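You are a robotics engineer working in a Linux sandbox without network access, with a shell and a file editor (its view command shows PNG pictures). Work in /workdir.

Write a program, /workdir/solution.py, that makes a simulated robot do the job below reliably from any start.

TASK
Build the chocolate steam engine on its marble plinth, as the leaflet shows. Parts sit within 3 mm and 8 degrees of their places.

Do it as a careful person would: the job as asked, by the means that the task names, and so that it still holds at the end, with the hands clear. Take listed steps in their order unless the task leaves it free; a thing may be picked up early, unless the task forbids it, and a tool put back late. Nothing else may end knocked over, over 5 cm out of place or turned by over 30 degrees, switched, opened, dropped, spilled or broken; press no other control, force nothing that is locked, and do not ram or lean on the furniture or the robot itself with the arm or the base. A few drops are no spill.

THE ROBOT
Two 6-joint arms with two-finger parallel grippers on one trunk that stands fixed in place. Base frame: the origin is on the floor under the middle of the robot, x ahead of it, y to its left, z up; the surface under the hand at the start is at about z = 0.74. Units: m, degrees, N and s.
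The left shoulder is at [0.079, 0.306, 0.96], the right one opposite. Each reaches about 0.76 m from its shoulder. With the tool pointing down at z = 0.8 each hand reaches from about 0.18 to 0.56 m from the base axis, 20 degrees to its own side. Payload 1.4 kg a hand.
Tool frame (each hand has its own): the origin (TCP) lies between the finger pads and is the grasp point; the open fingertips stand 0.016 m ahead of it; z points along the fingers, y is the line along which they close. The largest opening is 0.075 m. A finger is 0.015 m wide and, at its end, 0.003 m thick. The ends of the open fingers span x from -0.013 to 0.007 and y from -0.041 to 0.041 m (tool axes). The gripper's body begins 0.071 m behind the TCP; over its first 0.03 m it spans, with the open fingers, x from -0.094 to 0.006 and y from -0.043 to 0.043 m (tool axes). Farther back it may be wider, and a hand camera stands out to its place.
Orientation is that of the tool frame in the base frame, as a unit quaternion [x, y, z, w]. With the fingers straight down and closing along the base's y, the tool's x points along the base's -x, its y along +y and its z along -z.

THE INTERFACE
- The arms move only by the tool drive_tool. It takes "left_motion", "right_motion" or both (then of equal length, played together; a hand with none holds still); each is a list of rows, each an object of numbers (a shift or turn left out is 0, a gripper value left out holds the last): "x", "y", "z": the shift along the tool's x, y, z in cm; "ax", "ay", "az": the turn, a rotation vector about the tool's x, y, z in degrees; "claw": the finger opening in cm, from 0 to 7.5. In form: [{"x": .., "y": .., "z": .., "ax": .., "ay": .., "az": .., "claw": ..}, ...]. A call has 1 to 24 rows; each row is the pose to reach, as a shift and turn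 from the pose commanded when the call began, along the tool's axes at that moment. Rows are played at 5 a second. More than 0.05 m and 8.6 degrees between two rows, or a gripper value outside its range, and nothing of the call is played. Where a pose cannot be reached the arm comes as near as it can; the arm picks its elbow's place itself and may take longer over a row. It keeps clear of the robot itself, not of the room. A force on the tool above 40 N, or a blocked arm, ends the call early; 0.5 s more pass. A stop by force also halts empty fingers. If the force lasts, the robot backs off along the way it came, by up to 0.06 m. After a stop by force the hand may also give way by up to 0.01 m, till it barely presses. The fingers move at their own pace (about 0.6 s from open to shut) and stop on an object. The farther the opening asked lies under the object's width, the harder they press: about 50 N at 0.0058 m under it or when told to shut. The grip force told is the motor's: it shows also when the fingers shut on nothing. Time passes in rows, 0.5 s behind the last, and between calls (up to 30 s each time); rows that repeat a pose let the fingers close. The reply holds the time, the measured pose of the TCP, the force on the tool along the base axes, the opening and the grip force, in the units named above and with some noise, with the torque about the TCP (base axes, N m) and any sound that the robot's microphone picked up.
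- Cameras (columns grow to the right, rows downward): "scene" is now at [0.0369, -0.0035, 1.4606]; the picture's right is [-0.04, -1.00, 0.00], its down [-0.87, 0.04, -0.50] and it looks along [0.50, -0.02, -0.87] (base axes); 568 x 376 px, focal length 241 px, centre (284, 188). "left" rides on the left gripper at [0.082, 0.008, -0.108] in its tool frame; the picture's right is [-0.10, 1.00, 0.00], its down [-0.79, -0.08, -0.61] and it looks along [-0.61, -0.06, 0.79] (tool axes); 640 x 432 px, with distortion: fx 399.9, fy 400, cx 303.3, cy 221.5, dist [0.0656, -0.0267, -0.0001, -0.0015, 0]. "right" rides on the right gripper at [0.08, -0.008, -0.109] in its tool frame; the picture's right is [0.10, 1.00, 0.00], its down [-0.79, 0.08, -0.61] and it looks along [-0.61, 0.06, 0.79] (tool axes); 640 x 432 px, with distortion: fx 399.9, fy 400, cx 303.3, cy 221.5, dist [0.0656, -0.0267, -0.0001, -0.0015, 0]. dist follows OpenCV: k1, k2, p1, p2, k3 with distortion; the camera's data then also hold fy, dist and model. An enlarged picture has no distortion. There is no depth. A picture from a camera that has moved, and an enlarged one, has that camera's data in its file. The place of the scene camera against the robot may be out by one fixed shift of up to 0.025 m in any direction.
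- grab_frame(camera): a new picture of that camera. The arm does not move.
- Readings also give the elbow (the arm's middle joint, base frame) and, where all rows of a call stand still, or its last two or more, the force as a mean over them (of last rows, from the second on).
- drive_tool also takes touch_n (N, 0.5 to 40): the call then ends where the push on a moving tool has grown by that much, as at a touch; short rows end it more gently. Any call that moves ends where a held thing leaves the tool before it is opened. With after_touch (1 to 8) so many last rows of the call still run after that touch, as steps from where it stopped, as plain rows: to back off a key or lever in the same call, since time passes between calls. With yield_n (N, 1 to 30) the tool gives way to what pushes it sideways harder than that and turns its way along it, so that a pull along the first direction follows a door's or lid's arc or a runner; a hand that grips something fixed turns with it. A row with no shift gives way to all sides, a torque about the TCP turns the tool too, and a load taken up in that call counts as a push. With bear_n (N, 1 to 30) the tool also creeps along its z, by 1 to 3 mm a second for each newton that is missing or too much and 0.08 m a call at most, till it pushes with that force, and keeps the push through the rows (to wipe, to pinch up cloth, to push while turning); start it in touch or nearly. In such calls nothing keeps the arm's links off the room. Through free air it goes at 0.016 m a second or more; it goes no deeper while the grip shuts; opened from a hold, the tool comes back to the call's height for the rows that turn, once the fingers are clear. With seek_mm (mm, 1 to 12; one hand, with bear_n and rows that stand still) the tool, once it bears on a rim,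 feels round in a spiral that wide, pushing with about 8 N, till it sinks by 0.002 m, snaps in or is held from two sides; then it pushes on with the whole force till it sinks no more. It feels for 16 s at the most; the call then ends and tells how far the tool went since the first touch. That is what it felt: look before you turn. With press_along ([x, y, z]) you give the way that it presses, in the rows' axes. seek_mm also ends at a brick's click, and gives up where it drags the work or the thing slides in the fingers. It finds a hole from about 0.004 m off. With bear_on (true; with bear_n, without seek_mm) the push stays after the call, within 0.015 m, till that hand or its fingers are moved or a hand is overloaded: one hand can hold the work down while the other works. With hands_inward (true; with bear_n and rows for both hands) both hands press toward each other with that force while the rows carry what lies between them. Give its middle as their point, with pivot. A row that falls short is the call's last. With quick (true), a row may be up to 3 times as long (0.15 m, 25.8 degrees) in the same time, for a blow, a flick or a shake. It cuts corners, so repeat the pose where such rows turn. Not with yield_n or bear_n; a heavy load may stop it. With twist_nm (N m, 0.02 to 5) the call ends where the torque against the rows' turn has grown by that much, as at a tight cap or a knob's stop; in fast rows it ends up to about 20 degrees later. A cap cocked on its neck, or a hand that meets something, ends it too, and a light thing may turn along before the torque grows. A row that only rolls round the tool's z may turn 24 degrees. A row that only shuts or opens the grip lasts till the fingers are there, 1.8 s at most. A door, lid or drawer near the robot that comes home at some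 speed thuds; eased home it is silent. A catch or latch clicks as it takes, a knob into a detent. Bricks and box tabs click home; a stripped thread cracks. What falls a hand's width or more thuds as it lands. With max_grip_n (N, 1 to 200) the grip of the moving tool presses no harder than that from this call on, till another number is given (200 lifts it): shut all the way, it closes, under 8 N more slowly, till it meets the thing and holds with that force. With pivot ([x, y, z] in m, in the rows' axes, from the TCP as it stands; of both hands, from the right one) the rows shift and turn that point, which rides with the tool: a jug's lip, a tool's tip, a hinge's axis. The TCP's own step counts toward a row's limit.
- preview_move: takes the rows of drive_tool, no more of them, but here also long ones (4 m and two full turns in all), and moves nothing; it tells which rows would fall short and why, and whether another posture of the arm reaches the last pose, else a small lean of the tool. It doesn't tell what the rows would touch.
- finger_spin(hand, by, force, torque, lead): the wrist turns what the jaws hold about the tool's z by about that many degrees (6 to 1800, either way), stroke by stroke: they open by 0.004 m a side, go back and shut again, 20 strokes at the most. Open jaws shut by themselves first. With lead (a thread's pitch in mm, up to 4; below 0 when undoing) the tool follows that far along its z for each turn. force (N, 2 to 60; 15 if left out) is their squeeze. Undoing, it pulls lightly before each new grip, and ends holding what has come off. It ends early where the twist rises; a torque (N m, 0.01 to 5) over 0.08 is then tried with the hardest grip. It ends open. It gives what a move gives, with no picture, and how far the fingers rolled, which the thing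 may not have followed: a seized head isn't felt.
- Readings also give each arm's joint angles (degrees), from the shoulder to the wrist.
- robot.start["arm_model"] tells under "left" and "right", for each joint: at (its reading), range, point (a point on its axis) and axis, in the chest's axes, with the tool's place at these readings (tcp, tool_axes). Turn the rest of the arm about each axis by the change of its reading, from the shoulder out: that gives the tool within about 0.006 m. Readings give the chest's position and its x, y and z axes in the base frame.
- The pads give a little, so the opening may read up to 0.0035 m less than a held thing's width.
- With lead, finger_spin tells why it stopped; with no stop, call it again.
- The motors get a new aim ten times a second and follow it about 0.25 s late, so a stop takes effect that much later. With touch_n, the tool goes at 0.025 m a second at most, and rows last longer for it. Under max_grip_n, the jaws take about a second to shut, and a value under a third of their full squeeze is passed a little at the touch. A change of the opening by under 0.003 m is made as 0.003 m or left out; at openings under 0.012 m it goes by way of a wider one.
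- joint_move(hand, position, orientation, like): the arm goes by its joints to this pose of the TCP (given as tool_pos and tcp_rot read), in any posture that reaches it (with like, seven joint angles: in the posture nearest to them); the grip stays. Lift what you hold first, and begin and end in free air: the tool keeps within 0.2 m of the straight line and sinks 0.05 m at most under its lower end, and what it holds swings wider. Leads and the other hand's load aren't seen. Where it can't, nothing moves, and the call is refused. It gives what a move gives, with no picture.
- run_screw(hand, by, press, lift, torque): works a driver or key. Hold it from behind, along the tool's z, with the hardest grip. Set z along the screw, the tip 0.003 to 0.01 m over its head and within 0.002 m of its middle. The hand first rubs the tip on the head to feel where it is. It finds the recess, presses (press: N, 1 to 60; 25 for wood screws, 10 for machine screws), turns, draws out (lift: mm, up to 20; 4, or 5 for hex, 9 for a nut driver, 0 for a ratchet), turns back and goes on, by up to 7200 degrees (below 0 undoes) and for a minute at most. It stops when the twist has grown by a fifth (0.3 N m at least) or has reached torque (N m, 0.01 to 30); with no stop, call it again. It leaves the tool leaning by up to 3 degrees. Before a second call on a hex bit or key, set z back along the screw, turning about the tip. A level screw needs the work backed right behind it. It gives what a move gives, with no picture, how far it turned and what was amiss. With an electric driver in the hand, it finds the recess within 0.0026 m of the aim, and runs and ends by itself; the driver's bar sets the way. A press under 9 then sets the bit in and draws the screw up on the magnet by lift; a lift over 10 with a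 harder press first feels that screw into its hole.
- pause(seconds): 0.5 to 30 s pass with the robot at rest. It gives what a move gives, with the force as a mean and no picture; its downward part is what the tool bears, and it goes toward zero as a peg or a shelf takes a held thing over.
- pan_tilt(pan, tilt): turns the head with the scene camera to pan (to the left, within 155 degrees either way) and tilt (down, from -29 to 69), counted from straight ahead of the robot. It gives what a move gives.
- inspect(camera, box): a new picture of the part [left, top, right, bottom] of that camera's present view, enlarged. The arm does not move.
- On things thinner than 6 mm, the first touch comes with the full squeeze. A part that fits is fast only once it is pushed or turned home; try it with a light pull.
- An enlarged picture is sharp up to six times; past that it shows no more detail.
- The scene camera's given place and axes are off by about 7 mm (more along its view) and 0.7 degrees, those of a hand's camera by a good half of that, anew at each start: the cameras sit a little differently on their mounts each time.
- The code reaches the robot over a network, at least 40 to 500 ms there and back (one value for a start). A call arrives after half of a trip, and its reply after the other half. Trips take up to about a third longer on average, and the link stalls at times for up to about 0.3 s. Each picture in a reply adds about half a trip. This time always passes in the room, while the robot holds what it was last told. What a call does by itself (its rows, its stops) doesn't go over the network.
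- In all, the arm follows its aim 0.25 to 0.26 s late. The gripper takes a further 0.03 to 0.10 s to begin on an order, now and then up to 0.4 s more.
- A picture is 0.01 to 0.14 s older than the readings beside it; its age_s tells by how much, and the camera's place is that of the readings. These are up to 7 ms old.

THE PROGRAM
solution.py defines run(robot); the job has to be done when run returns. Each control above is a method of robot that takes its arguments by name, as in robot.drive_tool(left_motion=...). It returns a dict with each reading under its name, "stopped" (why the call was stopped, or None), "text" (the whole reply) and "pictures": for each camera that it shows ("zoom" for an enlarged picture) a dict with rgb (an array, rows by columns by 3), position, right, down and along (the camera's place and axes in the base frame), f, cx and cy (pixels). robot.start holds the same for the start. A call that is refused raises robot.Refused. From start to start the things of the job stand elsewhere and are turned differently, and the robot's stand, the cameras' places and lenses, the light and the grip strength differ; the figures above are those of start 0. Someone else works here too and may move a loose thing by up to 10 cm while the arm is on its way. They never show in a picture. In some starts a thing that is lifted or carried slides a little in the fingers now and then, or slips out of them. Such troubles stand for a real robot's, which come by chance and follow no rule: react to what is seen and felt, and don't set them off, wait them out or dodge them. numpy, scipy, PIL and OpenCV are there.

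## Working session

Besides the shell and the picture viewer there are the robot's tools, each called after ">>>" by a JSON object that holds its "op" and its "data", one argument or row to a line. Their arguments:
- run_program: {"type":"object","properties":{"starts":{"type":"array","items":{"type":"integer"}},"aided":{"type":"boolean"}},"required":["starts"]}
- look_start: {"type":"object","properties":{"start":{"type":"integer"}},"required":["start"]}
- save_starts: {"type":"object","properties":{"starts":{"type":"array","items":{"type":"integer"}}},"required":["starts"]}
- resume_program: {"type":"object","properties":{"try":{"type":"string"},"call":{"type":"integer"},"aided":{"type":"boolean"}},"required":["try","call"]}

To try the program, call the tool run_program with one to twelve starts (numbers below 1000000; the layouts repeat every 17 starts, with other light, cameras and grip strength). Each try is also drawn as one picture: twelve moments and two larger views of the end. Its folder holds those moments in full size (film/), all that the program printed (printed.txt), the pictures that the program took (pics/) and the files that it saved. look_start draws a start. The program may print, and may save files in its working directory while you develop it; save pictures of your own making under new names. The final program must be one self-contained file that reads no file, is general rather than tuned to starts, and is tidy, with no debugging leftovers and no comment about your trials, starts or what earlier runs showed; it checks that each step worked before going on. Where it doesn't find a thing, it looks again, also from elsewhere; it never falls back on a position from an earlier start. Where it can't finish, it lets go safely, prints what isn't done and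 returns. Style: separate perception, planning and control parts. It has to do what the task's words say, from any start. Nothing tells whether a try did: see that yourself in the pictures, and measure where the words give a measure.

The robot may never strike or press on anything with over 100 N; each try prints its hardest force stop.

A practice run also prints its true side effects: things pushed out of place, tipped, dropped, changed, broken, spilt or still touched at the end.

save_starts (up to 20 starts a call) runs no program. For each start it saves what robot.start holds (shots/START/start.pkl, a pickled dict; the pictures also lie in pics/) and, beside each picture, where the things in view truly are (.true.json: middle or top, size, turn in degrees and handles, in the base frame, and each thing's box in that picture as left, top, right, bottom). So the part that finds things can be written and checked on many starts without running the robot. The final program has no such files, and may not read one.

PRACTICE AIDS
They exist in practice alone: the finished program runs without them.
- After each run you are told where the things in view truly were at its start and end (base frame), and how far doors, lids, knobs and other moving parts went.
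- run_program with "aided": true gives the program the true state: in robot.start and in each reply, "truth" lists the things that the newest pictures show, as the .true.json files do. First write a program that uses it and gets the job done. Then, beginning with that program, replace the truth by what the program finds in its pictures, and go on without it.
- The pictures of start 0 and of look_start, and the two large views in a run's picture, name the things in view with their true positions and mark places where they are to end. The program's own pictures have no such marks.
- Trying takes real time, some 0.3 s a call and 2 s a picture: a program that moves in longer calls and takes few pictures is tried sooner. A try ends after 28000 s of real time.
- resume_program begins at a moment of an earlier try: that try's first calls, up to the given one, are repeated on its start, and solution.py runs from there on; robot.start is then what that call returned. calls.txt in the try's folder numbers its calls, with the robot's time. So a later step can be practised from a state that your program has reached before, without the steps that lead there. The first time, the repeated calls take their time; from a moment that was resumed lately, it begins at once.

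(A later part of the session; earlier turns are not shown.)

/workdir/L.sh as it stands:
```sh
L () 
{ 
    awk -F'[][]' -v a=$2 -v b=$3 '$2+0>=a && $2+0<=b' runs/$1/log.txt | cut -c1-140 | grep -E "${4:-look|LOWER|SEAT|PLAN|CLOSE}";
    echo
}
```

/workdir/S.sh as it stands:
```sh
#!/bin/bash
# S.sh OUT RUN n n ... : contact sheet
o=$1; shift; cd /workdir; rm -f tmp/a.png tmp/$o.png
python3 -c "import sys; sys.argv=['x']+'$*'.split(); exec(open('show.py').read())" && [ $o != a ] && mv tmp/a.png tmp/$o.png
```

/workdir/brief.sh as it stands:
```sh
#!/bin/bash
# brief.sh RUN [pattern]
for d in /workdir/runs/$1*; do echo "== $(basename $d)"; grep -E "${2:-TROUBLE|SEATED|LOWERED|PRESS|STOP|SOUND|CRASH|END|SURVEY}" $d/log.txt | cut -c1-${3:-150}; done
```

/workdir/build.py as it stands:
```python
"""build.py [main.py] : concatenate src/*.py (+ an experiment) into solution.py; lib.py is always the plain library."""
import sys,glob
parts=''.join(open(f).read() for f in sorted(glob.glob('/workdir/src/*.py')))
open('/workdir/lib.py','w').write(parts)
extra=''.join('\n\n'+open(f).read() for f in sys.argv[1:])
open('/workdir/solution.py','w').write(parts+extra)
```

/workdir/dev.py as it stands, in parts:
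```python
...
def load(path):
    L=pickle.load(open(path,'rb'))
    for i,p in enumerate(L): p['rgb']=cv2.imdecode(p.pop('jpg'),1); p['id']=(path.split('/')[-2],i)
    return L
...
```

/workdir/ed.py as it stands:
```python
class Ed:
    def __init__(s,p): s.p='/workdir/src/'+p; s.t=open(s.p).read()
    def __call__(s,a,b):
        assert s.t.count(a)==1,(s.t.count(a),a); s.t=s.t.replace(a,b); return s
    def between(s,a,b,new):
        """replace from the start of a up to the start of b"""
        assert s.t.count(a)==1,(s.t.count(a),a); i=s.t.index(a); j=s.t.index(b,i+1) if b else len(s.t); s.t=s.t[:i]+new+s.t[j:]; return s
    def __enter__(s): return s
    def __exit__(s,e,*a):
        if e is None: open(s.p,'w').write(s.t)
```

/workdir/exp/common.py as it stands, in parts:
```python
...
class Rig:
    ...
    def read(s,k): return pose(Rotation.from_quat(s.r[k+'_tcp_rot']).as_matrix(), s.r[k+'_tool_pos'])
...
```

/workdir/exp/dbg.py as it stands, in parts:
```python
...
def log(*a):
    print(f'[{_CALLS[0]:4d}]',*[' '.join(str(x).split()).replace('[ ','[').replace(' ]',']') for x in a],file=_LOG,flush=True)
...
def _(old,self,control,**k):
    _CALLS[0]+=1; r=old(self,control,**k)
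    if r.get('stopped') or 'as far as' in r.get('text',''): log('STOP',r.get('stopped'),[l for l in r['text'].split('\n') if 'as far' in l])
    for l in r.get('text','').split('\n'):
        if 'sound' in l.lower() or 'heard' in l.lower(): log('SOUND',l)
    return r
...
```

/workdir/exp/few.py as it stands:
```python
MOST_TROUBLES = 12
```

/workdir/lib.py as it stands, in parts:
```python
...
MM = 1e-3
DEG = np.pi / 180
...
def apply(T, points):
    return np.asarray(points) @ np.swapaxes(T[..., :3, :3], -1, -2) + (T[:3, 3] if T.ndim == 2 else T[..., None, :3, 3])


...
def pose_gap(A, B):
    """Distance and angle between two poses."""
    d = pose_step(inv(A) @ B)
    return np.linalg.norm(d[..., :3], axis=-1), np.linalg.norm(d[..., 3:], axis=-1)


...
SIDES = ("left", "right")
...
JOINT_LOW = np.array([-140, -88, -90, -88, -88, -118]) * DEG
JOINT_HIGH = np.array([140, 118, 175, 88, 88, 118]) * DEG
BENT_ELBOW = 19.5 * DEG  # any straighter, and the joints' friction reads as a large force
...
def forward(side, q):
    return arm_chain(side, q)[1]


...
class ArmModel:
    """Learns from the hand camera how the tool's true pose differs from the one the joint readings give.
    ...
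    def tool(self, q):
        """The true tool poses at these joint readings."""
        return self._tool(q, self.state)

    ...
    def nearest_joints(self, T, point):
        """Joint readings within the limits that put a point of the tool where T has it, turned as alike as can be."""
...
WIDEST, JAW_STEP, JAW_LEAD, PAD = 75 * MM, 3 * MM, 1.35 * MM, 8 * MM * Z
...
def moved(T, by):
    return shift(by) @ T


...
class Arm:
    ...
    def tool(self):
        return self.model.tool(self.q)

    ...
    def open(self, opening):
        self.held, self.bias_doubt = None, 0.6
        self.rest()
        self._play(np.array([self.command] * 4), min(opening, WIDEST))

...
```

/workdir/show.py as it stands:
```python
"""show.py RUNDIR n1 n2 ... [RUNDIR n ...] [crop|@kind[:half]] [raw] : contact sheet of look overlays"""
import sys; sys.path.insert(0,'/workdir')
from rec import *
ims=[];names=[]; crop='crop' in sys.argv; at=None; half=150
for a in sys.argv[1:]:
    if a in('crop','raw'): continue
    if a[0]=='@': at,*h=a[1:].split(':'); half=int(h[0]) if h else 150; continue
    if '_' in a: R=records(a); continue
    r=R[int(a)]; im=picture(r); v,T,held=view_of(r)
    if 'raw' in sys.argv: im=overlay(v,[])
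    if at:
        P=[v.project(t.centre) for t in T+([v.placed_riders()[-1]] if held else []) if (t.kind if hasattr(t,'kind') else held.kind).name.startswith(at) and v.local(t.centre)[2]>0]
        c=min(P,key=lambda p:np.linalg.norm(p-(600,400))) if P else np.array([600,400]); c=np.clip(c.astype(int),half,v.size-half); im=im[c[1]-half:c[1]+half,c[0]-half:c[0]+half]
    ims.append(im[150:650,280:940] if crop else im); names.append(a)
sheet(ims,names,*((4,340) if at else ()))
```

```bash
cd /workdir; cat src/20_kinematics.py; grep -n "class ArmModel" -A75 src/*.py | cut -d- -f3- | cut -c1-130 | head -110
```

```text
# ======================================================================================
# Arm kinematics
# ======================================================================================

SIDES = ("left", "right")
ARM_BASE = {"left": np.array([0.06, 0.3, 0.96]), "right": np.array([0.06, -0.3, 0.96])}
SHOULDER_OUT, UPPER_ARM, FOREARM, WRIST_LINK = 0.02, 0.264, np.array([0.245, 0, 0.06]), 0.074
WRIST_TO_TCP = np.array([0.044, 0, 0.1663])
TOOL_AT_ZERO = np.array([[0, 0, 1], [0, 1, 0], [-1, 0, 0]], float)
# base yaw, shoulder, elbow, wrist pitch, wrist yaw, roll
JOINT_LOW = np.array([-140, -88, -90, -88, -88, -118]) * DEG
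JOINT_HIGH = np.array([140, 118, 175, 88, 88, 118]) * DEG
BENT_ELBOW = 19.5 * DEG  # any straighter, and the joints' friction reads as a large force


def nearer_side(point):
    return min(SIDES, key=lambda side: np.linalg.norm(point - ARM_BASE[side]))


def within_limits(q, margin):
    """The nearest joint angles that keep this margin from the limits, and a wider one from a straight elbow."""
    low = np.where(np.arange(6) == 2, BENT_ELBOW + 2 * margin, JOINT_LOW + margin)
    return np.clip(q, low, JOINT_HIGH - margin)


def arm_chain(side, q):
    """Shoulder, elbow, wrist and hand centre (..., 4, 3) and the tool pose at joint angles q."""
    q = np.asarray(q, float)
    shape = q.shape[:-1]
    q = q.reshape(-1, 6)
    base = rot(q[:, :1] * Z)
    upper = base @ rot(q[:, 1:2] * Y)
    fore = upper @ rot((q[:, 2:3] - np.pi / 2) * Y)
    link = fore @ rot(q[:, 3:4] * Y)
    tool = link @ rot(q[:, 4:5] * Z) @ rot(q[:, 5:6] * X) @ TOOL_AT_ZERO
    steps = [ARM_BASE[side] + base @ X * SHOULDER_OUT, upper @ Z * UPPER_ARM, fore @ FOREARM, link @ X * WRIST_LINK]
    points = np.cumsum(np.stack(steps, 1), 1)
    return points.reshape(shape + (4, 3)), pose(tool, points[:, 3] + tool @ WRIST_TO_TCP).reshape(shape + (4, 4))


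def forward(side, q):
    return arm_chain(side, q)[1]


def inverse(side, T):
    """Joint angles (elbow up) for tool poses, and the room left to the nearest limit (negative: out of reach).

    Each millimetre left to the arm's full stretch counts as a degree of room.
    """
    shape = T.shape[:-2]
    T = T.reshape(-1, 4, 4)
    centre = T[:, :3, 3] - T[:, :3, :3] @ WRIST_TO_TCP - ARM_BASE[side]
    yaw = np.arctan2(centre[:, 1], centre[:, 0])
    M = rot(-yaw[:, None] * Z) @ T[:, :3, :3] @ TOOL_AT_ZERO.T
    pitch = np.arctan2(-M[:, 2, 0], M[:, 0, 0])
    out = np.hypot(centre[:, 0], centre[:, 1]) - SHOULDER_OUT - WRIST_LINK * np.cos(pitch)
    up = centre[:, 2] + WRIST_LINK * np.sin(pitch)
    fore, crank = np.linalg.norm(FOREARM), np.arctan2(FOREARM[2], FOREARM[0])
    cos_bend = (out ** 2 + up ** 2 - UPPER_ARM ** 2 - fore ** 2) / (2 * UPPER_ARM * fore)
    bend = np.arccos(np.clip(cos_bend, -1, np.cos(4 * DEG)))
    shoulder = np.arctan2(out, up) - np.arctan2(fore * np.sin(bend), UPPER_ARM + fore * np.cos(bend))
    elbow = bend + crank
    wrist = (pitch - shoulder - elbow + 1.5 * np.pi) % (2 * np.pi) - np.pi
    q = np.stack([yaw, shoulder, elbow, wrist, np.arcsin(np.clip(M[:, 1, 0], -1, 1)),
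                  np.arctan2(-M[:, 1, 2], M[:, 1, 1])], -1)
    stretch_left = (UPPER_ARM + fore - np.hypot(out, up)) / MM * DEG
    room = np.minimum(np.minimum(q - JOINT_LOW, JOINT_HIGH - q).min(-1), stretch_left)
    return q.reshape(shape + (6,)), room.reshape(shape)
src/56_scene.py:308:class ArmModel:
    """Learns from the hand camera how the tool's true pose differs from the one the joint readings give.

    Its state: joint offsets, the joints' sag under load, shift and tilt of the arm's base, and a
    remainder at the tool that fades as the arm moves on.
    """
    OFFSETS, SAG, SHIFT, TILT, REST = np.split(np.arange(21), [6, 10, 13, 15])
    DOUBT = np.r_[[2 * DEG] * 6, np.array([3, 3, 8, 8]) * DEG, 15 * MM, 15 * MM, 3 * MM, [0.3 * DEG] * 2,
                  [1.5 * MM] * 3, [0.3 * DEG] * 3]

    def __init__(self, side):
        self.side, self.mount, self.mount_measured = side, nominal_mount(side), False
        self.state, self.covariance = np.zeros(21), np.diag(self.DOUBT ** 2)
        self.last_q = np.zeros(6)

    def _fading(self, q):
        return np.exp(-np.linalg.norm(q - self.last_q, axis=-1, keepdims=True) / 0.8)

    def _tool(self, q, state):
        points, T = arm_chain(self.side, q)
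        across = np.stack([-np.sin(q[..., 0]), np.cos(q[..., 0]), 0 * q[..., 0]], -1)
        axes = np.stack([across] * 3 + [unit(np.cross(points[..., 3, :] - points[..., 2, :], across))], -2)
        levers = np.sum(np.cross(T[..., None, :3, 3] - points, -Z) * axes, -1)
        bent = q + state[self.OFFSETS]
        bent[..., 1:5] += levers * state[self.SAG]
        base = ARM_BASE[self.side]
        moved = pose(rot([*state[self.TILT], 0]), base + state[self.SHIFT]) @ shift(-base)
        return moved @ forward(self.side, bent) @ step_pose(state[self.REST] * self._fading(q))

    def tool(self, q):
        """The true tool poses at these joint readings."""
        return self._tool(q, self.state)

    def joints(self, T, rounds=2):
        """The joint readings at which the tool truly has these poses, and the room left to their limits."""
        q, room = inverse(self.side, T)
        for _ in range(rounds):
            q, room = inverse(self.side, T @ inv(self.tool(q)) @ forward(self.side, q))
        return q, room

    def camera(self, q):
        """Take note that the arm has moved to q; gives its camera, with the spread of what is known of it."""
        keep = np.ones(21)
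        keep[self.REST] = min(self._fading(q)[0], 0.98)
        self.state[self.REST] *= self._fading(q)
        self.covariance = self.covariance * np.outer(keep, keep) + np.diag((1 - keep ** 2) * self.DOUBT ** 2)
        self.last_q = q
        expected = self.tool(q) @ self.mount
        nudged = np.array([self._tool(q, self.state + nudge) @ self.mount for nudge in 1e-4 * np.eye(21)])
        self.slopes = pose_step(inv(expected) @ nudged).T / 1e-4
        return Body(expected, None, self.slopes @ self.covariance @ self.slopes.T)

    def shake(self, doubt):
        """Allow for the scene having shifted against the arm by about that much."""
        self.covariance[self.SHIFT[:2], self.SHIFT[:2]] += doubt ** 2

    def nearest_joints(self, T, point):
        """Joint readings within the limits that put a point of the tool where T has it, turned as alike as can be."""
        def miss(q):
            tool = self.tool(q)
            return np.r_[(apply(tool, point) - apply(T, point)) / MM, pose_step(inv(T) @ tool)[3:] / (2 * DEG)]

        q = self.joints(T)[0]
        low, high = within_limits(np.array([[-np.pi], [np.pi]]), 1.5 * DEG)
        if (q > low).all() and (q < high).all():
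            return q
        return least_squares(miss, within_limits(q, 2 * DEG), bounds=(low, high), x_scale=DEG, max_nfev=12).x

    def learn(self, camera, spread):
        """Take in where a picture showed that camera to be."""
        gain = self.covariance @ self.slopes.T @ np.linalg.inv(camera.spread)
        self.covariance -= gain @ (camera.spread - spread) @ gain.T
        for _ in range(3):
            self.state += gain @ pose_step(inv(self.tool(self.last_q) @ self.mount) @ camera.pose)
```

```bash
cd /workdir; ./S.sh b 046_start55 raw 186 187 188 189; . ./L.sh; L 046_start38 1100 1120 "."; L 046_start38 1170 1195 "."
```

```text
[1100] travel l q=[-4 68 30 66 -27 -115] miss [2.5 -0.9 4.5] 0.4
[1103] look195 d=1.7mm 0.3deg sup 0.86  held 0.94/86 [0.1 0.2 0.1 -0. -0. -0.]
[1103] NARROW [2. 0. 0.] 30 9
[1104] line miss [0.2 -0.7 0.5] 0.4 F=[-7. 0. 0.]
[1107] look196 d=6.5mm 0.3deg sup 0.85  held 0.92/86 [0. 0. 0. -0. -0. -0.]
[1109] line miss [8. -1.1 13.5] 1.5 F=[-8. 0. -2.]
[1113] TROUBLE the left arm doesn't get where it should
[1114] line miss [-0.8 0.6 0.6] 1.0 F=[6. -1. 1.]
[1114] PLAN truffle in hand -> l cost 12.7/0 w20 table (294,358,764) 30v yaw-165 4s
[1118] travel l q=[16 41 105 61 1 2] miss [-2. 0.9 -5.5] 1.0

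[1171] CLOSE gap 18.0 F 4.8 moved [1.2 0.4 -0.4]
[1172] line miss [-1.5 -2.1 -0.5] 0.3 F=[0. 1. -0.]
[1175] look208 d=0.0mm 0.0deg sup 0.00 NO FIT held 0.86/85 [-0.2 -0.1 0.8 -0.1 0.2 -0.1]
[1175] PLAN truffle in hand -> l cost 5.9/0 w20 seat11 (652,138,851) 30v yaw-72 0s
[1177] travel l q=[-4 70 25 68 -27 -115] miss [2.4 2.1 3.7] 0.4
[1180] look209 d=2.5mm 0.1deg sup 0.88  held 0.82/86 [0. 0. 0. -0.1 0. -0.]
[1180] NARROW [2. 0. 0.] 30 12
[1182] line miss [9. -0.4 20.2] 2.4 F=[-2. -0. -1.]
[1186] TROUBLE the left arm doesn't get where it should
[1187] STOP stopped in row 4 (left hand): the force on the tool passed its limit at 40 N (the readings are from after the stop); the command
[1187] TROUBLE the left arm was stopped: stopped in row 4 (left hand): the force on the tool passed its limit at 40 N (the readings are from
[1188] STOP stopped in row 6 (left hand): the force on the tool passed its limit at 40 N (the readings are from after the stop); the command
[1188] TROUBLE the left arm was stopped: stopped in row 6 (left hand): the force on the tool passed its limit at 40 N (the readings are from
[1190] line miss [2.6 -0.3 17.3] 0.5 F=[-26. 1. -4.]
[1191] PLAN truffle in hand -> l cost 16.7/0 w20 table (412,361,766) 30v yaw-120 4s
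[1192] travel l q=[23 55 77 70 -17 -31] miss [0.8 0.9 0.2] 0.1
[1195] look210 d=1.9mm 0.2deg sup 0.58  held 0.85/80 [-0.8 -0.1 -2. -0.1 -0.6 -0.1]
```

View /workdir/tmp/b.png

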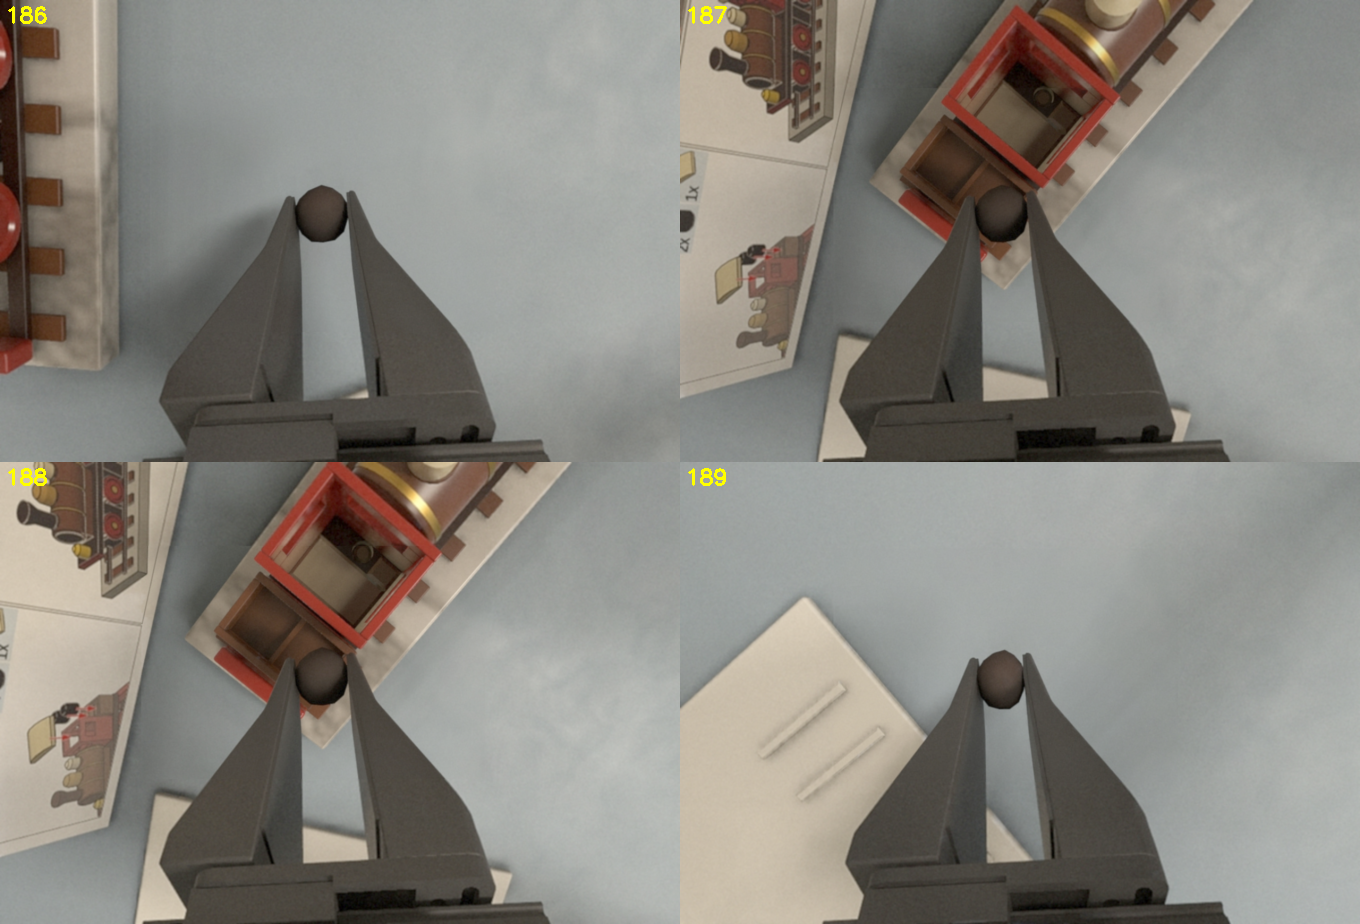

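```bash
cd /workdir; grep -n "within_limits\|JOINT_LOW\|JOINT_HIGH\|BENT_ELBOW" src/*.py exp/*.py sim.py | cut -c1-170; cat exp/resume.py; ls runs/046_start55/state*.pkl | tr '\n' ' ' | sed 's#runs/046_start55/##g'; echo; ls runs/046_start38/state*.pkl | tr '\n' ' ' | sed 's#runs/046_start38/##g'; cat src/62_paths.py
```

```text
src/20_kinematics.py:13:JOINT_LOW = np.array([-140, -88, -90, -88, -88, -118]) * DEG
src/20_kinematics.py:14:JOINT_HIGH = np.array([140, 118, 175, 88, 88, 118]) * DEG
src/20_kinematics.py:15:BENT_ELBOW = 19.5 * DEG  # any straighter, and the joints' friction reads as a large force
src/20_kinematics.py:22:def within_limits(q, margin):
src/20_kinematics.py:24:    low = np.where(np.arange(6) == 2, BENT_ELBOW + 2 * margin, JOINT_LOW + margin)
src/20_kinematics.py:25:    return np.clip(q, low, JOINT_HIGH - margin)
src/20_kinematics.py:69:    room = np.minimum(np.minimum(q - JOINT_LOW, JOINT_HIGH - q).min(-1), stretch_left)
src/56_scene.py:371:        low, high = within_limits(np.array([[-np.pi], [np.pi]]), 1.5 * DEG)
src/56_scene.py:374:        return least_squares(miss, within_limits(q, 2 * DEG), bounds=(low, high), x_scale=DEG, max_nfev=12).x
src/62_paths.py:28:        vias = within_limits(model.joints(raised, 1)[0], 3 * DEG) if level > TABLE_Z or inward else []
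src/70_control.py:156:        self._play(forward(self.side, within_limits(led, 0.3 * DEG)), opening, **options)
src/70_control.py:191:        goal = within_limits(goal, 1.5 * DEG)
# ---- development add-on: go on from a saved state
Rig.frame_size=lambda self,c: np.array((568,376) if c=='scene' else (640,432))
_K={k.name:k for k in FIXTURES+PARTS}
@wrap(Builder,'__init__')
def _(old,self,robot):
    robot.start=dict(robot.pause(seconds=0.5)); old(self,robot)
    S=pickle.load(open(open('/workdir/tmp/resume.txt').read().strip(),'rb'))
    self.scene.things=[Thing(T,_K[n].shape,sp,_K[n],None if s is None else SEATS[s]) for n,T,s,sp in S['things']]
    for side,(state,cov,mount,last_q,tint,q,gap,held) in S['arms'].items():
        a=self.arms[side]; m=a.model; m.state,m.covariance,m.mount,m.last_q,m.mount_measured,a.tint,a.bias_doubt=state,cov,mount,last_q,True,tint,0.9
        a.command_known=False; a.regain_command()
        if held: a.hold(Held(held[1],_K[held[0]].shape,kind=_K[held[0]],anchor=held[1],width=max(held[2]+MM,20*MM*(held[0]=='truffle'))))
    self.failures,self.active,self.uncalibrated,self.sited=S['failures'],self.arms.get(S['active']),[],True
    if self.active: self.origin=self.active.tool@self.active.held.pose if self.active.held else None
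    Watcher.measure_hand=lambda *a:True
    rec=Builder.recover; first=[1]
    Builder.recover=lambda s,t: first.pop() if first else rec(s,t)
    self.inspected=not self.scene.missing(self.watcher.not_in_hand())
state0017.pkl state0033.pkl state0047.pkl state0062.pkl state0096.pkl state0111.pkl state0125.pkl state0148.pkl state0178.pkl state0199.pkl state0221.pkl state0240.pkl state0260.pkl state0282.pkl state0318.pkl state0344.pkl state0364.pkl state0386.pkl state0408.pkl state0427.pkl state0453.pkl state0485.pkl state0509.pkl state0530.pkl state0557.pkl state0577.pkl state0596.pkl state0617.pkl state0665.pkl state0701.pkl state0725.pkl state0770.pkl state0791.pkl state0837.pkl state0859.pkl state0914.pkl state0936.pkl state0958.pkl state0985.pkl state1004.pkl state1027.pkl state1049.pkl state1069.pkl state1083.pkl state1093.pkl state1112.pkl state1127.pkl state1153.pkl state1205.pkl state1226.pkl state1245.pkl state1266.pkl state1290.pkl state1315.pkl state1336.pkl 
state0017.pkl state0031.pkl state0045.pkl state0080.pkl state0094.pkl state0108.pkl state0132.pkl state0158.pkl state0178.pkl state0204.pkl state0223.pkl state0243.pkl state0265.pkl state0302.pkl state0326.pkl state0347.pkl state0375.pkl state0396.pkl state0427.pkl state0446.pkl state0459.pkl state0486.pkl state0506.pkl state0528.pkl state0549.pkl state0586.pkl state0611.pkl state0634.pkl state0659.pkl state0679.pkl state0699.pkl state0721.pkl state0770.pkl state0790.pkl state0833.pkl state0854.pkl state0873.pkl state0894.pkl state0953.pkl state0977.pkl state1022.pkl state1041.pkl state1072.pkl state1097.pkl state1114.pkl state1136.pkl state1154.pkl state1175.pkl state1191.pkl state1210.pkl state1245.pkl state1261.pkl state1305.pkl state1330.pkl state1354.pkl state1373.pkl state1401.pkl state1444.pkl state1473.pkl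 state1498.pkl state1526.pkl state1545.pkl 

# ======================================================================================
# Planning: free ways for an arm, and places to look from
# ======================================================================================

def parked(side):
    """Joint angles at which the hand is high over its shoulder, out of the other's way and the scene camera's."""
    return np.array([38 if side == "left" else -38, -30, 90, 80, 0, 0]) * DEG


def joint_line(vias, step=1.5 * DEG):
    parts = [np.linspace(a, b, int(np.abs(b - a).max() / step) + 2)[1:] for a, b in zip(vias, vias[1:])]
    return np.vstack([vias[0]] + parts)


def free_way(model, start, goal, balls, obstacles, margin):
    """Joint readings from start to goal, as low as keeps the balls on the tool that margin clear; None if none does.

    Near both ends the way may be as close to things as the ends themselves are.
    """
    ends = model.tool(np.array([start, goal]))
    at_ends = np.minimum(clearance(ends, balls, obstacles, margin), margin) - 1 * MM
    radial = unit((ends[:, :3, 3] - ARM_BASE[model.side]) * (1, 1, 0))
    best, best_slack = None, -margin / 2
    for level, inward in itertools.product(TABLE_Z + np.array([0, 90, 130, 170, 220, 280]) * MM, (0, 0.06, 0.14)):
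        raised = moved(ends, np.maximum(level - ends[:, 2, 3:], 0) * Z - inward * radial)
        vias = within_limits(model.joints(raised, 1)[0], 3 * DEG) if level > TABLE_Z or inward else []
        way = joint_line([start, *vias, goal])
        tools = model.tool(way)
        from_ends = np.linalg.norm(tools[:, None, :3, 3] - ends[:, :3, 3], axis=-1)
        needed = np.minimum((at_ends + 0.2 * from_ends).min(1), margin)
        slack = (clearance(tools, balls, obstacles, margin) - needed).min()
        if slack >= 0:
            return way
        if slack > best_slack:
            best, best_slack = way, slack
    return best


def clear_above(model, tool, balls, obstacles):
    """Joint readings that put the tool just high enough over that pose to be well clear, or as high as it reaches."""
    raised = moved(tool, (LIFT + np.arange(5)[:, None] * 12 * MM) * Z)
    q, room = model.joints(raised)
    reached = max(np.cumprod(room > 3 * DEG).sum(), 1)
    return q[clearance(raised[:reached], balls, obstacles, 20 * MM).argmax()]


def way_down(tool, balls, obstacles, lowest, margin=7 * MM):
    """The sideways offset that leaves most room to come down to that far over a tool pose.

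    Also gives the height below which the way straight down is narrow.
    """
    heights = np.arange(lowest, LIFT + 50 * MM, 3 * MM)
    offsets = np.vstack([0 * X] + [reach * MM * turns_about(Z, 8)[:, :3, 0] for reach in (2, 4, 6)])
    lacking = margin - clearance(moved(tool, offsets[:, None] + heights[:, None] * Z), balls, obstacles, margin)
    best = (np.sum(lacking ** 2, 1) + 0.3 * np.sum(offsets ** 2, 1)).argmin()
    return offsets[best], max(heights[lacking[0] > 0.5 * MM], default=0) + 3 * MM


def parting_gap(tool, width, obstacles):
    """The opening at which to leave a part of that width: as wide as the fingers have room for."""
    sweep = drawn_back(tool, np.linspace(0, HOVER, 6)[:, None])
    spares = SPARE_TO_LEAVE + np.array([0, 2, 4, 6, 9, 12]) * MM
    rooms = [clearance(sweep, hand_balls(width + spare), obstacles, 10 * MM).min() for spare in spares]
    return width + spares[np.argmax(np.minimum(rooms, spares / 2 - 0.5 * MM))]


def hand_turns(heading, tilt, roll):
    """Orientations of a tool that leans by tilt from pointing down, toward that heading, and is rolled about itself."""
    return rot(heading * Z) @ rot((np.pi / 2 - tilt) * Y) @ rot(roll * X) @ TOOL_AT_ZERO


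def viewpoints(model, obstacles, target, distance, count, margin, blockers=()):
    """Joint readings at which the hand camera has the target above the fingers and not behind the blockers.

    They are as unlike each other, and the readings of the last look, as may be.
    """
    outward = np.arctan2(*(target - ARM_BASE[model.side])[1::-1])
    angles = np.meshgrid(np.arange(-45, 46, 15), np.arange(-15, 61, 15), np.arange(-105, 106, 15))
    swing, tilt, roll = np.reshape(angles, (3, -1, 1)) * DEG
    R = hand_turns(outward + swing, tilt, roll)
    tools = pose(R, target - R @ apply(model.mount, distance * unit([0, -0.25, 1])))
    q, room = model.joints(tools, 1)
    sights = unit((tools @ model.mount)[:, :3, 3] - target)
    fine = np.flatnonzero((room > 10 * DEG) & (np.abs(q[:, 4]) < 50 * DEG) & (sights[:, 2] > 0.35))
    if len(fine):
        fine = fine[clearance(tools[fine], hand_balls(WIDEST)[::3], obstacles, margin) >= margin - 1e-9]
    if not len(fine):
        return viewpoints(model, obstacles, target, distance + 0.04, count, margin, blockers) if distance < 0.35 else []
    q, sights = q[fine], sights[fine]
    lines = shift(target + np.linspace(15 * MM, 120 * MM, 12)[:, None, None] * sights)
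    worth = 2 * sights[:, 2] - 3 * (clearance(lines, np.zeros((1, 4)), blockers, 4 * MM, False).min(0) < 3 * MM)
    last_sight = unit((model.tool(model.last_q) @ model.mount)[:3, 3] - target)
    traits, chosen = np.hstack([q, 3 * sights]), [np.r_[model.last_q, 3 * last_sight]]
    for _ in range(count):
        novelty = np.linalg.norm(traits[:, None] - chosen, axis=-1).min(1)
        chosen.append(traits[np.argmax(np.minimum(novelty, 2.5) + worth - 0.1 * np.abs(q[:, 4:]).sum(1))])
    return [trait[:6] for trait in chosen[1:]]
```

```bash
cd /workdir; cat > tmp/t.py <<'E'
import pickle
for run,rng in (('046_start55',range(185,193)),('046_start38',range(193,213))):
    f=open(f'runs/{run}/looks.pkl','rb')
    while True:
        try: r=pickle.load(f)
        except EOFError: break
        if r['n'] in rng and 'gap' in r: print(run,r['n'],round(r['gap']*1e3,1),r['held'] and r['held'][0])
E
python3 -c "exec(open('tmp/t.py').read())"; ls runs/046_start55 | grep -v "^look\|^state"; sed -n 1,3p runs/046_start55/calls.txt
```

```text
046_start55 185 30.1 None
046_start55 186 18.0 truffle
046_start55 187 18.0 truffle
046_start55 188 18.0 truffle
046_start55 189 15.5 truffle
046_start55 190 15.5 truffle
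046_start55 191 15.5 truffle
046_start55 192 34.4 None
046_start38 193 30.4 None
046_start38 194 18.0 truffle
046_start38 195 18.0 truffle
046_start38 196 18.0 truffle
046_start38 197 18.0 truffle
046_start38 198 18.0 truffle
046_start38 199 18.0 truffle
046_start38 200 37.2 None
046_start38 201 37.2 None
046_start38 202 37.2 None
046_start38 203 37.2 None
046_start38 204 37.2 None
046_start38 205 30.0 None
046_start38 206 30.0 None
046_start38 207 30.0 None
046_start38 208 18.0 truffle
046_start38 209 18.0 truffle
046_start38 210 17.2 truffle
046_start38 211 17.2 truffle
046_start38 212 17.2 truffle
calls.txt
film
film.png
log.txt
pics
printed.txt
solution.py
1 1.3 s pause
2 1.8 s inspect
3 2.6 s inspect
```

```bash
cd /workdir; cp -r src old/src_c15; cat > tmp/t.py <<'E'
exec(open('/workdir/ed.py').read())
with Ed('20_kinematics.py') as R:
    R('''def within_limits(q, margin):
    """The nearest joint angles that keep this margin from the limits, and a wider one from a straight elbow."""
    low = np.where(np.arange(6) == 2, BENT_ELBOW + 2 * margin, JOINT_LOW + margin)
    return np.clip(q, low, JOINT_HIGH - margin)
''','''def joint_limits(margin):
    """The least and greatest joint angles that keep this margin from the stops, and twice it from a straight elbow."""
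    return np.where(np.arange(6) == 2, BENT_ELBOW + 2 * margin, JOINT_LOW + margin), JOINT_HIGH - margin


def within_limits(q, margin):
    """Joint angles brought within these limits; an elbow that is too straight is bent with the hand kept in place."""
    low, high = joint_limits(margin)
    return np.clip(q + np.maximum(low[2] - q[..., 2:3], 0) * BENDING, low, high)
''')
    R('''# any straighter, and the joints' friction reads as a large force
''','''# any straighter, and the joints' friction reads as a large force
BENDING = np.array([0, -0.489, 1, -0.511, 0, 0])  # how the joints turn as a nearly straight arm bends
''')
with Ed('56_scene.py') as R:
    R('low, high = within_limits(np.array([[-np.pi], [np.pi]]), 1.5 * DEG)','low, high = joint_limits(1.5 * DEG)')
E
python3 -c "exec(open('tmp/t.py').read())"; python3 build.py; cat > tmp/t.py <<'E'
from lib import *
np.set_printoptions(precision=2,suppress=True,linewidth=200)
q=np.array([-4,72,17.8,70,-26,-115])*DEG
for m in (0.3,1.5,3):
    w=within_limits(q,m*DEG); print(w/DEG,(forward('left',w)-forward('left',q))[:3,3]*1e3,pose_gap(forward('left',w),forward('left',q))[1]/DEG)
M=ArmModel('left')
q=np.array([-4,68,28,68,-26,-116])*DEG; T=M.tool(q)
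for d in (0,3,5,8,12):
    G=moved(T,d*MM*X); j=M.nearest_joints(G,PAD); print(d,j/DEG,(apply(M.tool(j),PAD)-apply(G,PAD))*1e3,pose_gap(M.tool(j),G)[1]/DEG)
E
python3 -c "exec(open('tmp/t.py').read())"
```

```text
[  -4.     70.88   20.1    68.82  -26.   -115.  ] [-0.45  0.03 -0.12] 1.6086803279350997e-14
[  -4.    69.7   22.5   67.6  -26.  -115. ] [-1.14  0.08 -0.31] 3.2987245972979925e-15
[  -4.     68.23   25.5    66.07  -26.   -115.  ] [-2.29  0.16 -0.63] 2.6384762045191515e-15
0 [  -4.   68.   28.   68.  -26. -116.] [-0.  0.  0.] 1.893623313614815e-14
3 [  -3.98   70.78   22.5    70.63  -26.   -116.04] [-0.  0. -0.] 0.09258113271051953
5 [  -3.98   70.85   22.5    70.1   -25.98 -116.31] [-0.03  0.   -0.01] 0.5140126375621672
8 [  -3.96   70.97   22.5    69.25  -26.01 -116.5 ] [-0.07  0.01 -0.02] 1.165057432057996
12 [  -3.91   71.16   22.5    68.06  -26.1  -116.5 ] [-0.13  0.02 -0.04] 2.1300658613102934
```

```bash
cd /workdir; python3 - <<'E'
s=open('exp/resume.py').read()
s=s.replace("S=pickle.load(open(open('/workdir/tmp/resume.txt').read().strip(),'rb'))","S=min((pickle.load(open(p,'rb')) for p in open('/workdir/tmp/resume.txt').read().split()),key=lambda S:sum(np.abs(S['arms'][k][5]-self.arms[k].q).sum() for k in SIDES))")
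open('exp/resume.py','w').write(s)
s=open('exp/dbg.py').read()
s=s.replace("""    _CALLS[0]+=1; r=old(self,control,**k)
""","""    _CALLS[0]+=1; g0={s:self.readings[s+'_finger_gap'] for s in SIDES}; r=old(self,control,**k)
    for s in SIDES:
        if _B[0] and _B[0].arms[s].held and abs(self.readings[s+'_finger_gap']-g0[s])>.35*MM: log('GAPCHANGE',control,round(g0[s]*1e3,1),round(self.readings[s+'_finger_gap']*1e3,1),self.readings[s+'_grasp_force'])
""")
open('exp/dbg.py','w').write(s)
E
printf "/workdir/runs/046_start55/state1069.pkl\n/workdir/runs/046_start38/state1097.pkl\n" > tmp/resume.txt; python3 build.py exp/dbg.py exp/few.py exp/resume.py
```

```text
(no output)
```

>>> {"op": "resume_program", "data": {
  "try": "046_start55",
  "call": 1069,
  "aided": true
}}

```text
start 55: the program ran to its end; ended at 2867 s after 414 calls; force stops 0; side effects: none; picture: runs/047_start55/film.png
truly, at the start (base frame, m): marble track plinth middle [0.641, 0.089, 0.774], turned 89.0 degrees; chocolate wheelset middle [0.499, 0.217, 0.757], turned 42.0 degrees; chocolate wheelset middle [0.537, 0.122, 0.757], turned -152.0 degrees; chocolate wheelset middle [0.328, 0.295, 0.757], turned -167.0 degrees; chocolate footplate middle [0.701, 0.398, 0.755], turned -15.0 degrees; chocolate boiler middle [0.35, 0.119, 0.768], turned -125.0 degrees; chocolate funnel middle [0.466, -0.253, 0.764], turned -95.0 degrees; steam dome middle [0.459, -0.152, 0.757], turned 118.0 degrees; sand dome middle [0.594, -0.092, 0.754], turned 176.0 degrees; chocolate lamp middle [0.418, -0.211, 0.75], turned 103.0 degrees; chocolate cab middle [0.514, -0.348, 0.774], turned 106.0 degrees; cab roof middle [0.66, 0.521, 0.755], turned 147.0 degrees; coal bunker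 middle [0.739, -0.251, 0.755], turned 114.0 degrees; coal truffle middle [0.499, 0.178, 0.752], turned -170.0 degrees; coal truffle middle [0.549, -0.253, 0.758], turned 42.0 degrees; parts board middle [0.588, -0.22, 0.743], turned -85.0 degrees
truly, at the end (base frame, m): marble track plinth middle [0.62, 0.076, 0.774], turned 66.0 degrees; chocolate wheelset middle [0.642, 0.128, 0.782], turned 66.0 degrees; chocolate wheelset middle [0.597, 0.025, 0.782], turned -114.0 degrees; chocolate wheelset middle [0.617, 0.069, 0.782], turned -114.0 degrees; chocolate footplate middle [0.618, 0.072, 0.81], turned 65.0 degrees; chocolate boiler middle [0.606, 0.045, 0.838], turned 66.0 degrees; chocolate funnel middle [0.593, 0.015, 0.876], turned -73.0 degrees; steam dome middle [0.606, 0.043, 0.869], turned 126.0 degrees; sand dome middle [0.618, 0.069, 0.866], turned -157.0 degrees; chocolate lamp middle [0.581, -0.009, 0.82], turned 139.0 degrees; chocolate cab middle [0.637, 0.11, 0.838], turned -115.0 degrees; cab roof middle [0.636, 0.109, 0.869], turned 65.0 degrees; coal bunker middle [0.654, 0.146, 0.822], turned 65.0 degrees; coal truffle middle [0.644, 0.154, 0.835], turned -135.0 degrees; coal truffle middle [0.665, 0.14, 0.835], turned -27.0 degrees
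The engine is built.
```

```bash
cd /workdir; . ./L.sh; L 047_start55 0 75 "."; ./brief.sh 047 "TROUBLE|CRASH|STOP|SOUND|END|SLIDE|GAPCH" 130
```

```text
[   2] PLAN truffle in hand -> l cost 3.3/0 w20 seat12 (638,170,854) 29v yaw-69 0s
[   5] travel l q=[-4 68 28 68 -26 -116] miss [0.3 0.2 2.] 0.6
[   8] look1 d=6.6mm 0.3deg sup 0.90  held 0.89/78 [-0.1 -0.1 0.1 -2. 1. -1.1]
[   8] NARROW [2. 0. 0.] 27 9
[   9] line miss [0.9 -0.6 3.] 0.7 F=[6. 0. 0.]
[  10] settle True n=1 to [-0.1 0.1 0.3] 0.3
[  13] look2 d=1.4mm 0.1deg sup 0.86  held 0.97/78 [-0.2 -0.4 -0.1 0.7 -0.1 0.4]
[  14] line miss [1. -0.6 2.1] 0.3 F=[3. 0. -1.]
[  15] line miss [0.5 -0.2 -0.5] 0.2 F=[-2. -0. -0.]
[  16] line miss [-1.7 0.2 -1.2] 0.6 F=[-4. -1. -1.]
[  17] line miss [1.7 -0. 3.] 0.4 F=[-2. 1. -0.]
[  18] line miss [0.4 -0.2 -1.2] 0.2 F=[6. -0. -0.]
[  22] settle False n=4 to [0.9 0.3 0.8] 0.2
[  25] look3 d=4.2mm 0.2deg sup 0.86  held 0.34/47 [0.1 -0.1 0. -0.2 -0.2 -0.1]
[  26] line miss [0.1 -1.5 1.9] 0.4 F=[8. -1. -1.]
[  29] settle True n=3 to [-0.2 -0. -1.1] 0.1
[  32] look4 d=1.4mm 0.1deg sup 0.84  held 0.74/77 [0. 0.1 0. 0.2 -0.1 0.1]
[  34] settle True n=2 to [0.4 0.1 -0.2] 0.3
[  37] look5 d=0.1mm 0.0deg sup 0.86  held 0.77/77 [-0.1 -0.1 -0. -0.3 0.2 -0.2]
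[  38] line miss [0. 0.2 -0.1] 0.1 F=[-0. -1. 1.]
[  41] look6 d=0.7mm 0.1deg sup 0.83  held 0.00/0 [-0. 0. 0. 0. 0. 0.]
[  41] LOWERED True [0.5 -0. -0.2] 0.0
[  41] HELD TRUE truffle [1.1 0. 6.1] t3 believed [0.4 -0. 5.8]
[  43] OPEN 27.0 gap 27.0 moved [0.5 0.9 0.8]
[  44] line miss [-0.5 -0.9 -0.8] 0.3 F=[-1. 1. -0.]
[  47] look7 d=1.8mm 0.2deg sup 0.91  
[  47] verdict truffle 0.7228342178889011 (0.75, 86) [2.5 -0.7 0.6] 2
[  49] travel l q=[-27 50 54 50 20 68] miss [-0.5 0.3 -0.] 0.3
[  52] look8 d=0.8mm 0.5deg sup 0.89  
[  52] verdict truffle 0.1 (0.49, 69) False False
[  53] travel l q=[-11 40 69 38 -1 -56] miss [0.5 -0. 1.9] 0.3
[  56] look9 d=1.4mm 0.3deg sup 0.91  
[  56] verdict truffle 0.8151689802973142 (0.81, 61) [2.3 -0.6 0.1] 0
[  56] SEATED True truffle [2.3 -0.6 0.1] 0.3
[  56] LEFT TRUE truffle [3.6 -0.9 0.] t0 believed [2.3 -0.6 0.1]
[  56] STRAIGHTEN truffle [2.1 -1.9 -0.] 2.9
[  57] travel l q=[-27 50 54 50 20 68] miss [-0.2 0.1 -1.1] 0.2
[  60] look10 d=3.0mm 0.3deg sup 0.87 truf:0.31/60 
[  61] travel l q=[-21 27 127 -38 7 103] miss [0. -0.4 1.2] 0.4
[  64] look11 d=0.3mm 0.4deg sup 0.89  
[  64] SLIDE truffle None
[  64] STRAIGHTENED truffle [2. -1.8 -0.] 2.7
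[  64] PLAN truffle (554,-243,746) 1^ yaw0 -> r cost 14.8/0 w20 table (291,-157,761) 5v yaw-165 from (554,-243,767) 4v yaw-75 2s
[  65] travel l q=[38 -30 90 80 0 0] miss [-0.4 1.4 -0.4] 0.4
[  67] travel r q=[12 60 54 68 -5 -93] miss [-0.2 -0.3 -1.1] 0.4
[  70] look12 d=0.2mm 0.1deg sup 0.96  
[  70] identified truffle [-3.6 2.7 -0.5] 1.9 views 1
[  71] line miss [2.1 0.1 0.3] 0.5 F=[-0. -1. 0.]
[  72] settle True n=1 to [1.1 0.5 0.1] 0.4
[  75] look13 d=0.2mm 0.0deg sup 0.97  

== 047_start55
[  64] SLIDE truffle None
[ 169] SLIDE truffle None
[ 178] SLIDE truffle None
[ 260] SLIDE funnel right cost 5.0 w26+10 (587,28,893) 45v yaw-144
[ 331] SLIDE truffle None
[ 376] SLIDE truffle None
[ 413] END open [] cpu 54
```

```bash
cd /workdir; sed -n 150,200p exp/dbg.py; sed -n 303,340p src/80_task.py; grep -n "def drift" -B22 -A32 src/56_scene.py
```

```text
    off=np.array(a['centre'])-car.centre; want=apply(sc.seat_pose(seat),seat.kind.shape.centre); b=_true(seat.kind,believed+off)
    if not b: return ''
    R=sc.first(PLINTH).pose[:3,:3].T
    return f"TRUE {seat.kind.name} {R@(np.array(b['centre'])-off-want)*1e3} t{b['tilt']} believed {R@(believed-want)*1e3}"
_SEAT=[None]
@wrap(Builder,'fit')
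def _(old,self,arm,seat,g): _SEAT[0]=seat; return old(self,arm,seat,g)
@wrap(Builder,'lower')
def _(old,self,arm,goal,entry):
    r=old(self,arm,goal,entry)
    if _truth(): log('HELD',true_offset(_SEAT[0],apply(arm.tool,arm.held.centre)))
    return r
@wrap(Watcher,'sits')
def _(old,self,arm,t,seat,*a):
    r=old(self,arm,t,seat,*a)
    if _truth(): log('LEFT',true_offset(seat,t.centre))
    return r
        self.watcher.survey()

    def crooked_part(self):
        """A seated part that the play in the engine has left too far aside, if there is one."""
        seated = [t for t in map(self.scene.occupant, SEATS) if t and t not in self.passed_over]
        return next((t for t in seated if self.scene.aside(t) > MOST_ASIDE and self.straightened.count(t) < 2), None)

    def straighten(self, thing):
        """If more looks bear it out and there is room, take hold of such a part and shift it to its true place."""
        self.passed_over.append(thing)
        arm = self.use(nearer_side(thing.centre))
        for _ in self.watcher.visit(arm, thing.centre, 0.23, 2, 45 * MM, self.scene.without(thing)):
            self.watcher.look_at_engine(arm, thing.centre)
            if self.scene.aside(thing) < 0.9 * MOST_ASIDE:
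                return
        if transfer := self.planner(thing).plan_shift(-self.scene.drift(thing)):
            self.straightened.append(self.passed_over.pop())
            arm = self.reach_for(thing, transfer)
            self.close_on(arm, thing, transfer)
            try:
                grip = transfer.grip(thing, arm.tool)
                thing.pose = arm.tool @ grip
                arm.settle(moved(arm.tool, -self.scene.drift(thing)), 0.7 * MM, 3 * MM, grip[:3, 3], 3 * DEG, 2)
                thing.pose = arm.tool @ grip
            finally:
                arm.open(transfer.grasp.opening)
            arm.line(drawn_back(arm.tool, HOVER))
            self.watcher.check_seat(arm, thing, thing.seat)

    def drag(self, arm, thing, tool, pull):
        """Bear on a part with the shut fingertips, and draw it along."""
        planned = thing.centre
        arm.travel(arm.model.joints(moved(tool, LIFT * Z))[0], 0)
        for height in (10 * MM, 0):
            if not self.watcher.follow(arm, thing):
                raise SceneChanged(f"the {thing.kind.name} has moved")
            arm.line(moved(tool, thing.centre - planned + height * Z), 6 * MM, free=height > 0, touch_n=GUARD_N)
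        arm.bear(-PRESS_N)
50-        return [self.first(PLINTH)] + [t for t in self.things if t.seat]
51-
52-    def without(self, thing):
53-        return [t for t in self.things if t is not thing]
54-
55-    def missing(self, kinds):
56-        return without_each(kinds, [thing.kind for thing in self.things])
57-
58-    def seat_pose(self, seat):
59-        return self.first(seat.carrier).pose @ shift(np.array(seat.place) * MM)
60-
61-    def true_place(self, seat):
62-        """Where a seat would be if no part under it had used any of its play."""
63-        carrier = self.first(seat.carrier)
64-        under = carrier.kind.nearest_twin(self.true_place(carrier.seat), carrier.pose) if carrier.seat else carrier.pose
65-        return under @ shift(np.array(seat.place) * MM)
66-
67-    def best_place(self, seat):
68-        """A seat's pose, shifted half way to its true place as far as it has play to spare."""
69-        T, spare = self.seat_pose(seat), np.subtract(seat.play, CLOSE_PLAY) * MM
70-        return T @ shift(np.clip((inv(T) @ self.true_place(seat))[:3, 3] / 2, -spare, spare))
71-
72:    def drift(self, thing):
73-        """The level shift by which a seated part is aside from its true place."""
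74-        return (thing.pose - self.true_place(thing.seat))[:3, 3] * (1, 1, 0)
75-
76-    def aside(self, thing):
77-        """How far a seated part is aside from its place, on the plinth or on its own carrier, whichever is more."""
78-        return max(np.linalg.norm(self.drift(thing)), np.linalg.norm((thing.pose - self.seat_pose(thing.seat))[:2, 3]))
79-
80-    def reseat(self):
81-        """Keep the seated parts level in their seats, and within the play that these leave them."""
82-        for thing in filter(None, map(self.occupant, SEATS)):
83-            T, play = self.seat_pose(thing.seat), np.array(thing.seat.play) * MM
84-            R = thing.kind.nearest_twin(T, thing.pose)[:3, :3]
85-            turn = np.clip(rotvec(thing.pose[:3, :3] @ R.T), -SEATED_TURN, SEATED_TURN)
86-            thing.pose = pose(rot(turn) @ R, apply(T, np.clip((inv(T) @ thing.pose)[:3, 3], -play, play)))
87-
88-    def ground(self):
89-        """Keep the round parts that stand on the table at its height: they are too small for their size to tell it."""
90-        for thing in self.loose():
91-            height = thing.pose[2, 3] - floor_height(thing.pose[:3, 3], self.boards)
92-            if thing.shape.spin_axis is not None and thing.pose[2, 2] > 0.98 and abs(height) < 3.5 * MM:
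93-                thing.pose = shift(-height * Z) @ thing.pose
94-
95-    def is_covered(self, thing):
96-        """Whether a part of a later step sits on this seated one."""
97-        return any(t.seat and (t.seat.carrier is thing.kind or (thing.kind, t.kind) == (WHEELSET, FOOTPLATE))
98-                   for t in self.things)
99-
100-    def open_seats(self):
101-        """The empty seats of the first step that isn't done."""
102-        return next(filter(None, ([seat for seat in step if not self.occupant(seat)] for step in STEPS)), [])
103-
104-    def add(self, thing):
```

```bash
cd /workdir; for r in runs/04[3-7]_*; do echo "$r $(grep -h 'DRIFTS' $r/log.txt | cut -c8-200 | tr '\n' '|')"; done | sed 's/runs\///' | cut -c1-220; grep -h "LEFT TRUE truffle" runs/04[0-7]_*/log.txt | sed 's/.*truffle \[\([^]]*\)\].*/\1/' | awk '{printf "%.1f ", sqrt($1*$1+$2*$2)}'
```

```text
043_start57 
044_start73 DRIFTS whe 0.7 whe 0.9 whe 0.8 foo 0.4|
045_start38 DRIFTS whe 1.5 whe 1.2 whe 1.2 foo 0.6 boi 0.1 bun 3.3 cab 1.5 lam 1.4 fun 1.7 ste 1.0 san 0.1 tru 2.8|
046_start38 DRIFTS whe 0.4 whe 0.3 whe 1.5 foo 0.1 boi 0.4 bun 0.9 cab 0.9 lam 0.4 fun 1.1 ste 0.8 san 0.9 tru 1.1 tru 2.0 roo 1.6|
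046_start55 DRIFTS whe 1.2 whe 0.7 whe 1.4 foo 0.3 boi 1.2 bun 0.4 cab 1.2 lam 0.3 fun 0.9 ste 1.1 san 0.9 tru 1.1 tru 1.4 roo 1.4|
046_start57 DRIFTS whe 0.6 whe 0.9 whe 0.9 foo 0.8 boi 1.3 bun 0.9 cab 0.8 lam 0.8 fun 1.2 ste 2.0 san 1.9 tru 0.9 tru 2.3 roo 0.8|
046_start62 DRIFTS whe 1.2 whe 0.7 whe 0.9 foo 0.8 boi 1.2 bun 1.0 cab 1.2 lam 1.4 fun 1.3 ste 0.6 san 1.5 tru 1.3 tru 1.9 roo 1.6|
046_start63 DRIFTS whe 0.8 whe 0.2 whe 1.0 foo 0.1 boi 0.3 bun 0.4 cab 0.9 lam 0.4 fun 0.9 ste 0.7 san 1.1 tru 0.6 tru 0.6 roo 1.3|
046_start64 DRIFTS whe 0.8 whe 0.8 whe 1.0 foo 0.5 boi 1.1 bun 0.5 cab 0.7 lam 0.9 fun 0.8 ste 1.7 san 1.7 tru 1.7 tru 1.2 roo 1.3|
046_start71 DRIFTS whe 0.5 whe 1.0 whe 0.8 foo 0.1 boi 0.6 bun 1.4 cab 0.6 lam 1.6 fun 1.2 ste 1.1 san 1.3 tru 1.9 tru 1.0 roo 1.0|
046_start90 DRIFTS whe 0.7 whe 0.8 whe 1.2 foo 0.8 boi 1.2 bun 1.3 cab 1.1 lam 0.6 fun 1.3 ste 1.2 san 1.0 tru 1.0 tru 1.0 roo 1.8|
047_start55 DRIFTS whe 1.3 whe 0.6 whe 1.3 foo 0.3 boi 0.9 bun 1.5 cab 1.0 lam 1.3 fun 0.5 ste 0.6 san 0.8 tru 2.8 tru 3.0 roo 1.2|
3.2 1.4 0.9 2.0 0.8 2.0 0.9 3.5 2.1 2.7 2.0 2.6 1.9 2.6 2.1 0.9 1.3 1.0 1.9 2.9 0.4 1.9 2.0 1.2 2.0 1.0 2.3 1.2 2.4 6.3 7.4 2.4 2.6 2.6 1.8 3.6 2.7 1.6 0.2 1.6 0.3 2.4 0.5 3.0 0.4 3.0 0.4 0.9 2.0 1.2 1.2 1.1 1.7 2.4 1.6 2.4 1.6 0.7 1.8 0.8 0.9 0.8 0.6 0.9 0.3 1.3 0.3 1.3 1.5 0.6 1.5 0.8 1.2 1.4 1.2 1.5 1.8 0.5 1.4 1.4 0.5 3.7 1.0 3.2 1.0 3.2 1.0 3.2 1.0 3.2 1.0 
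```

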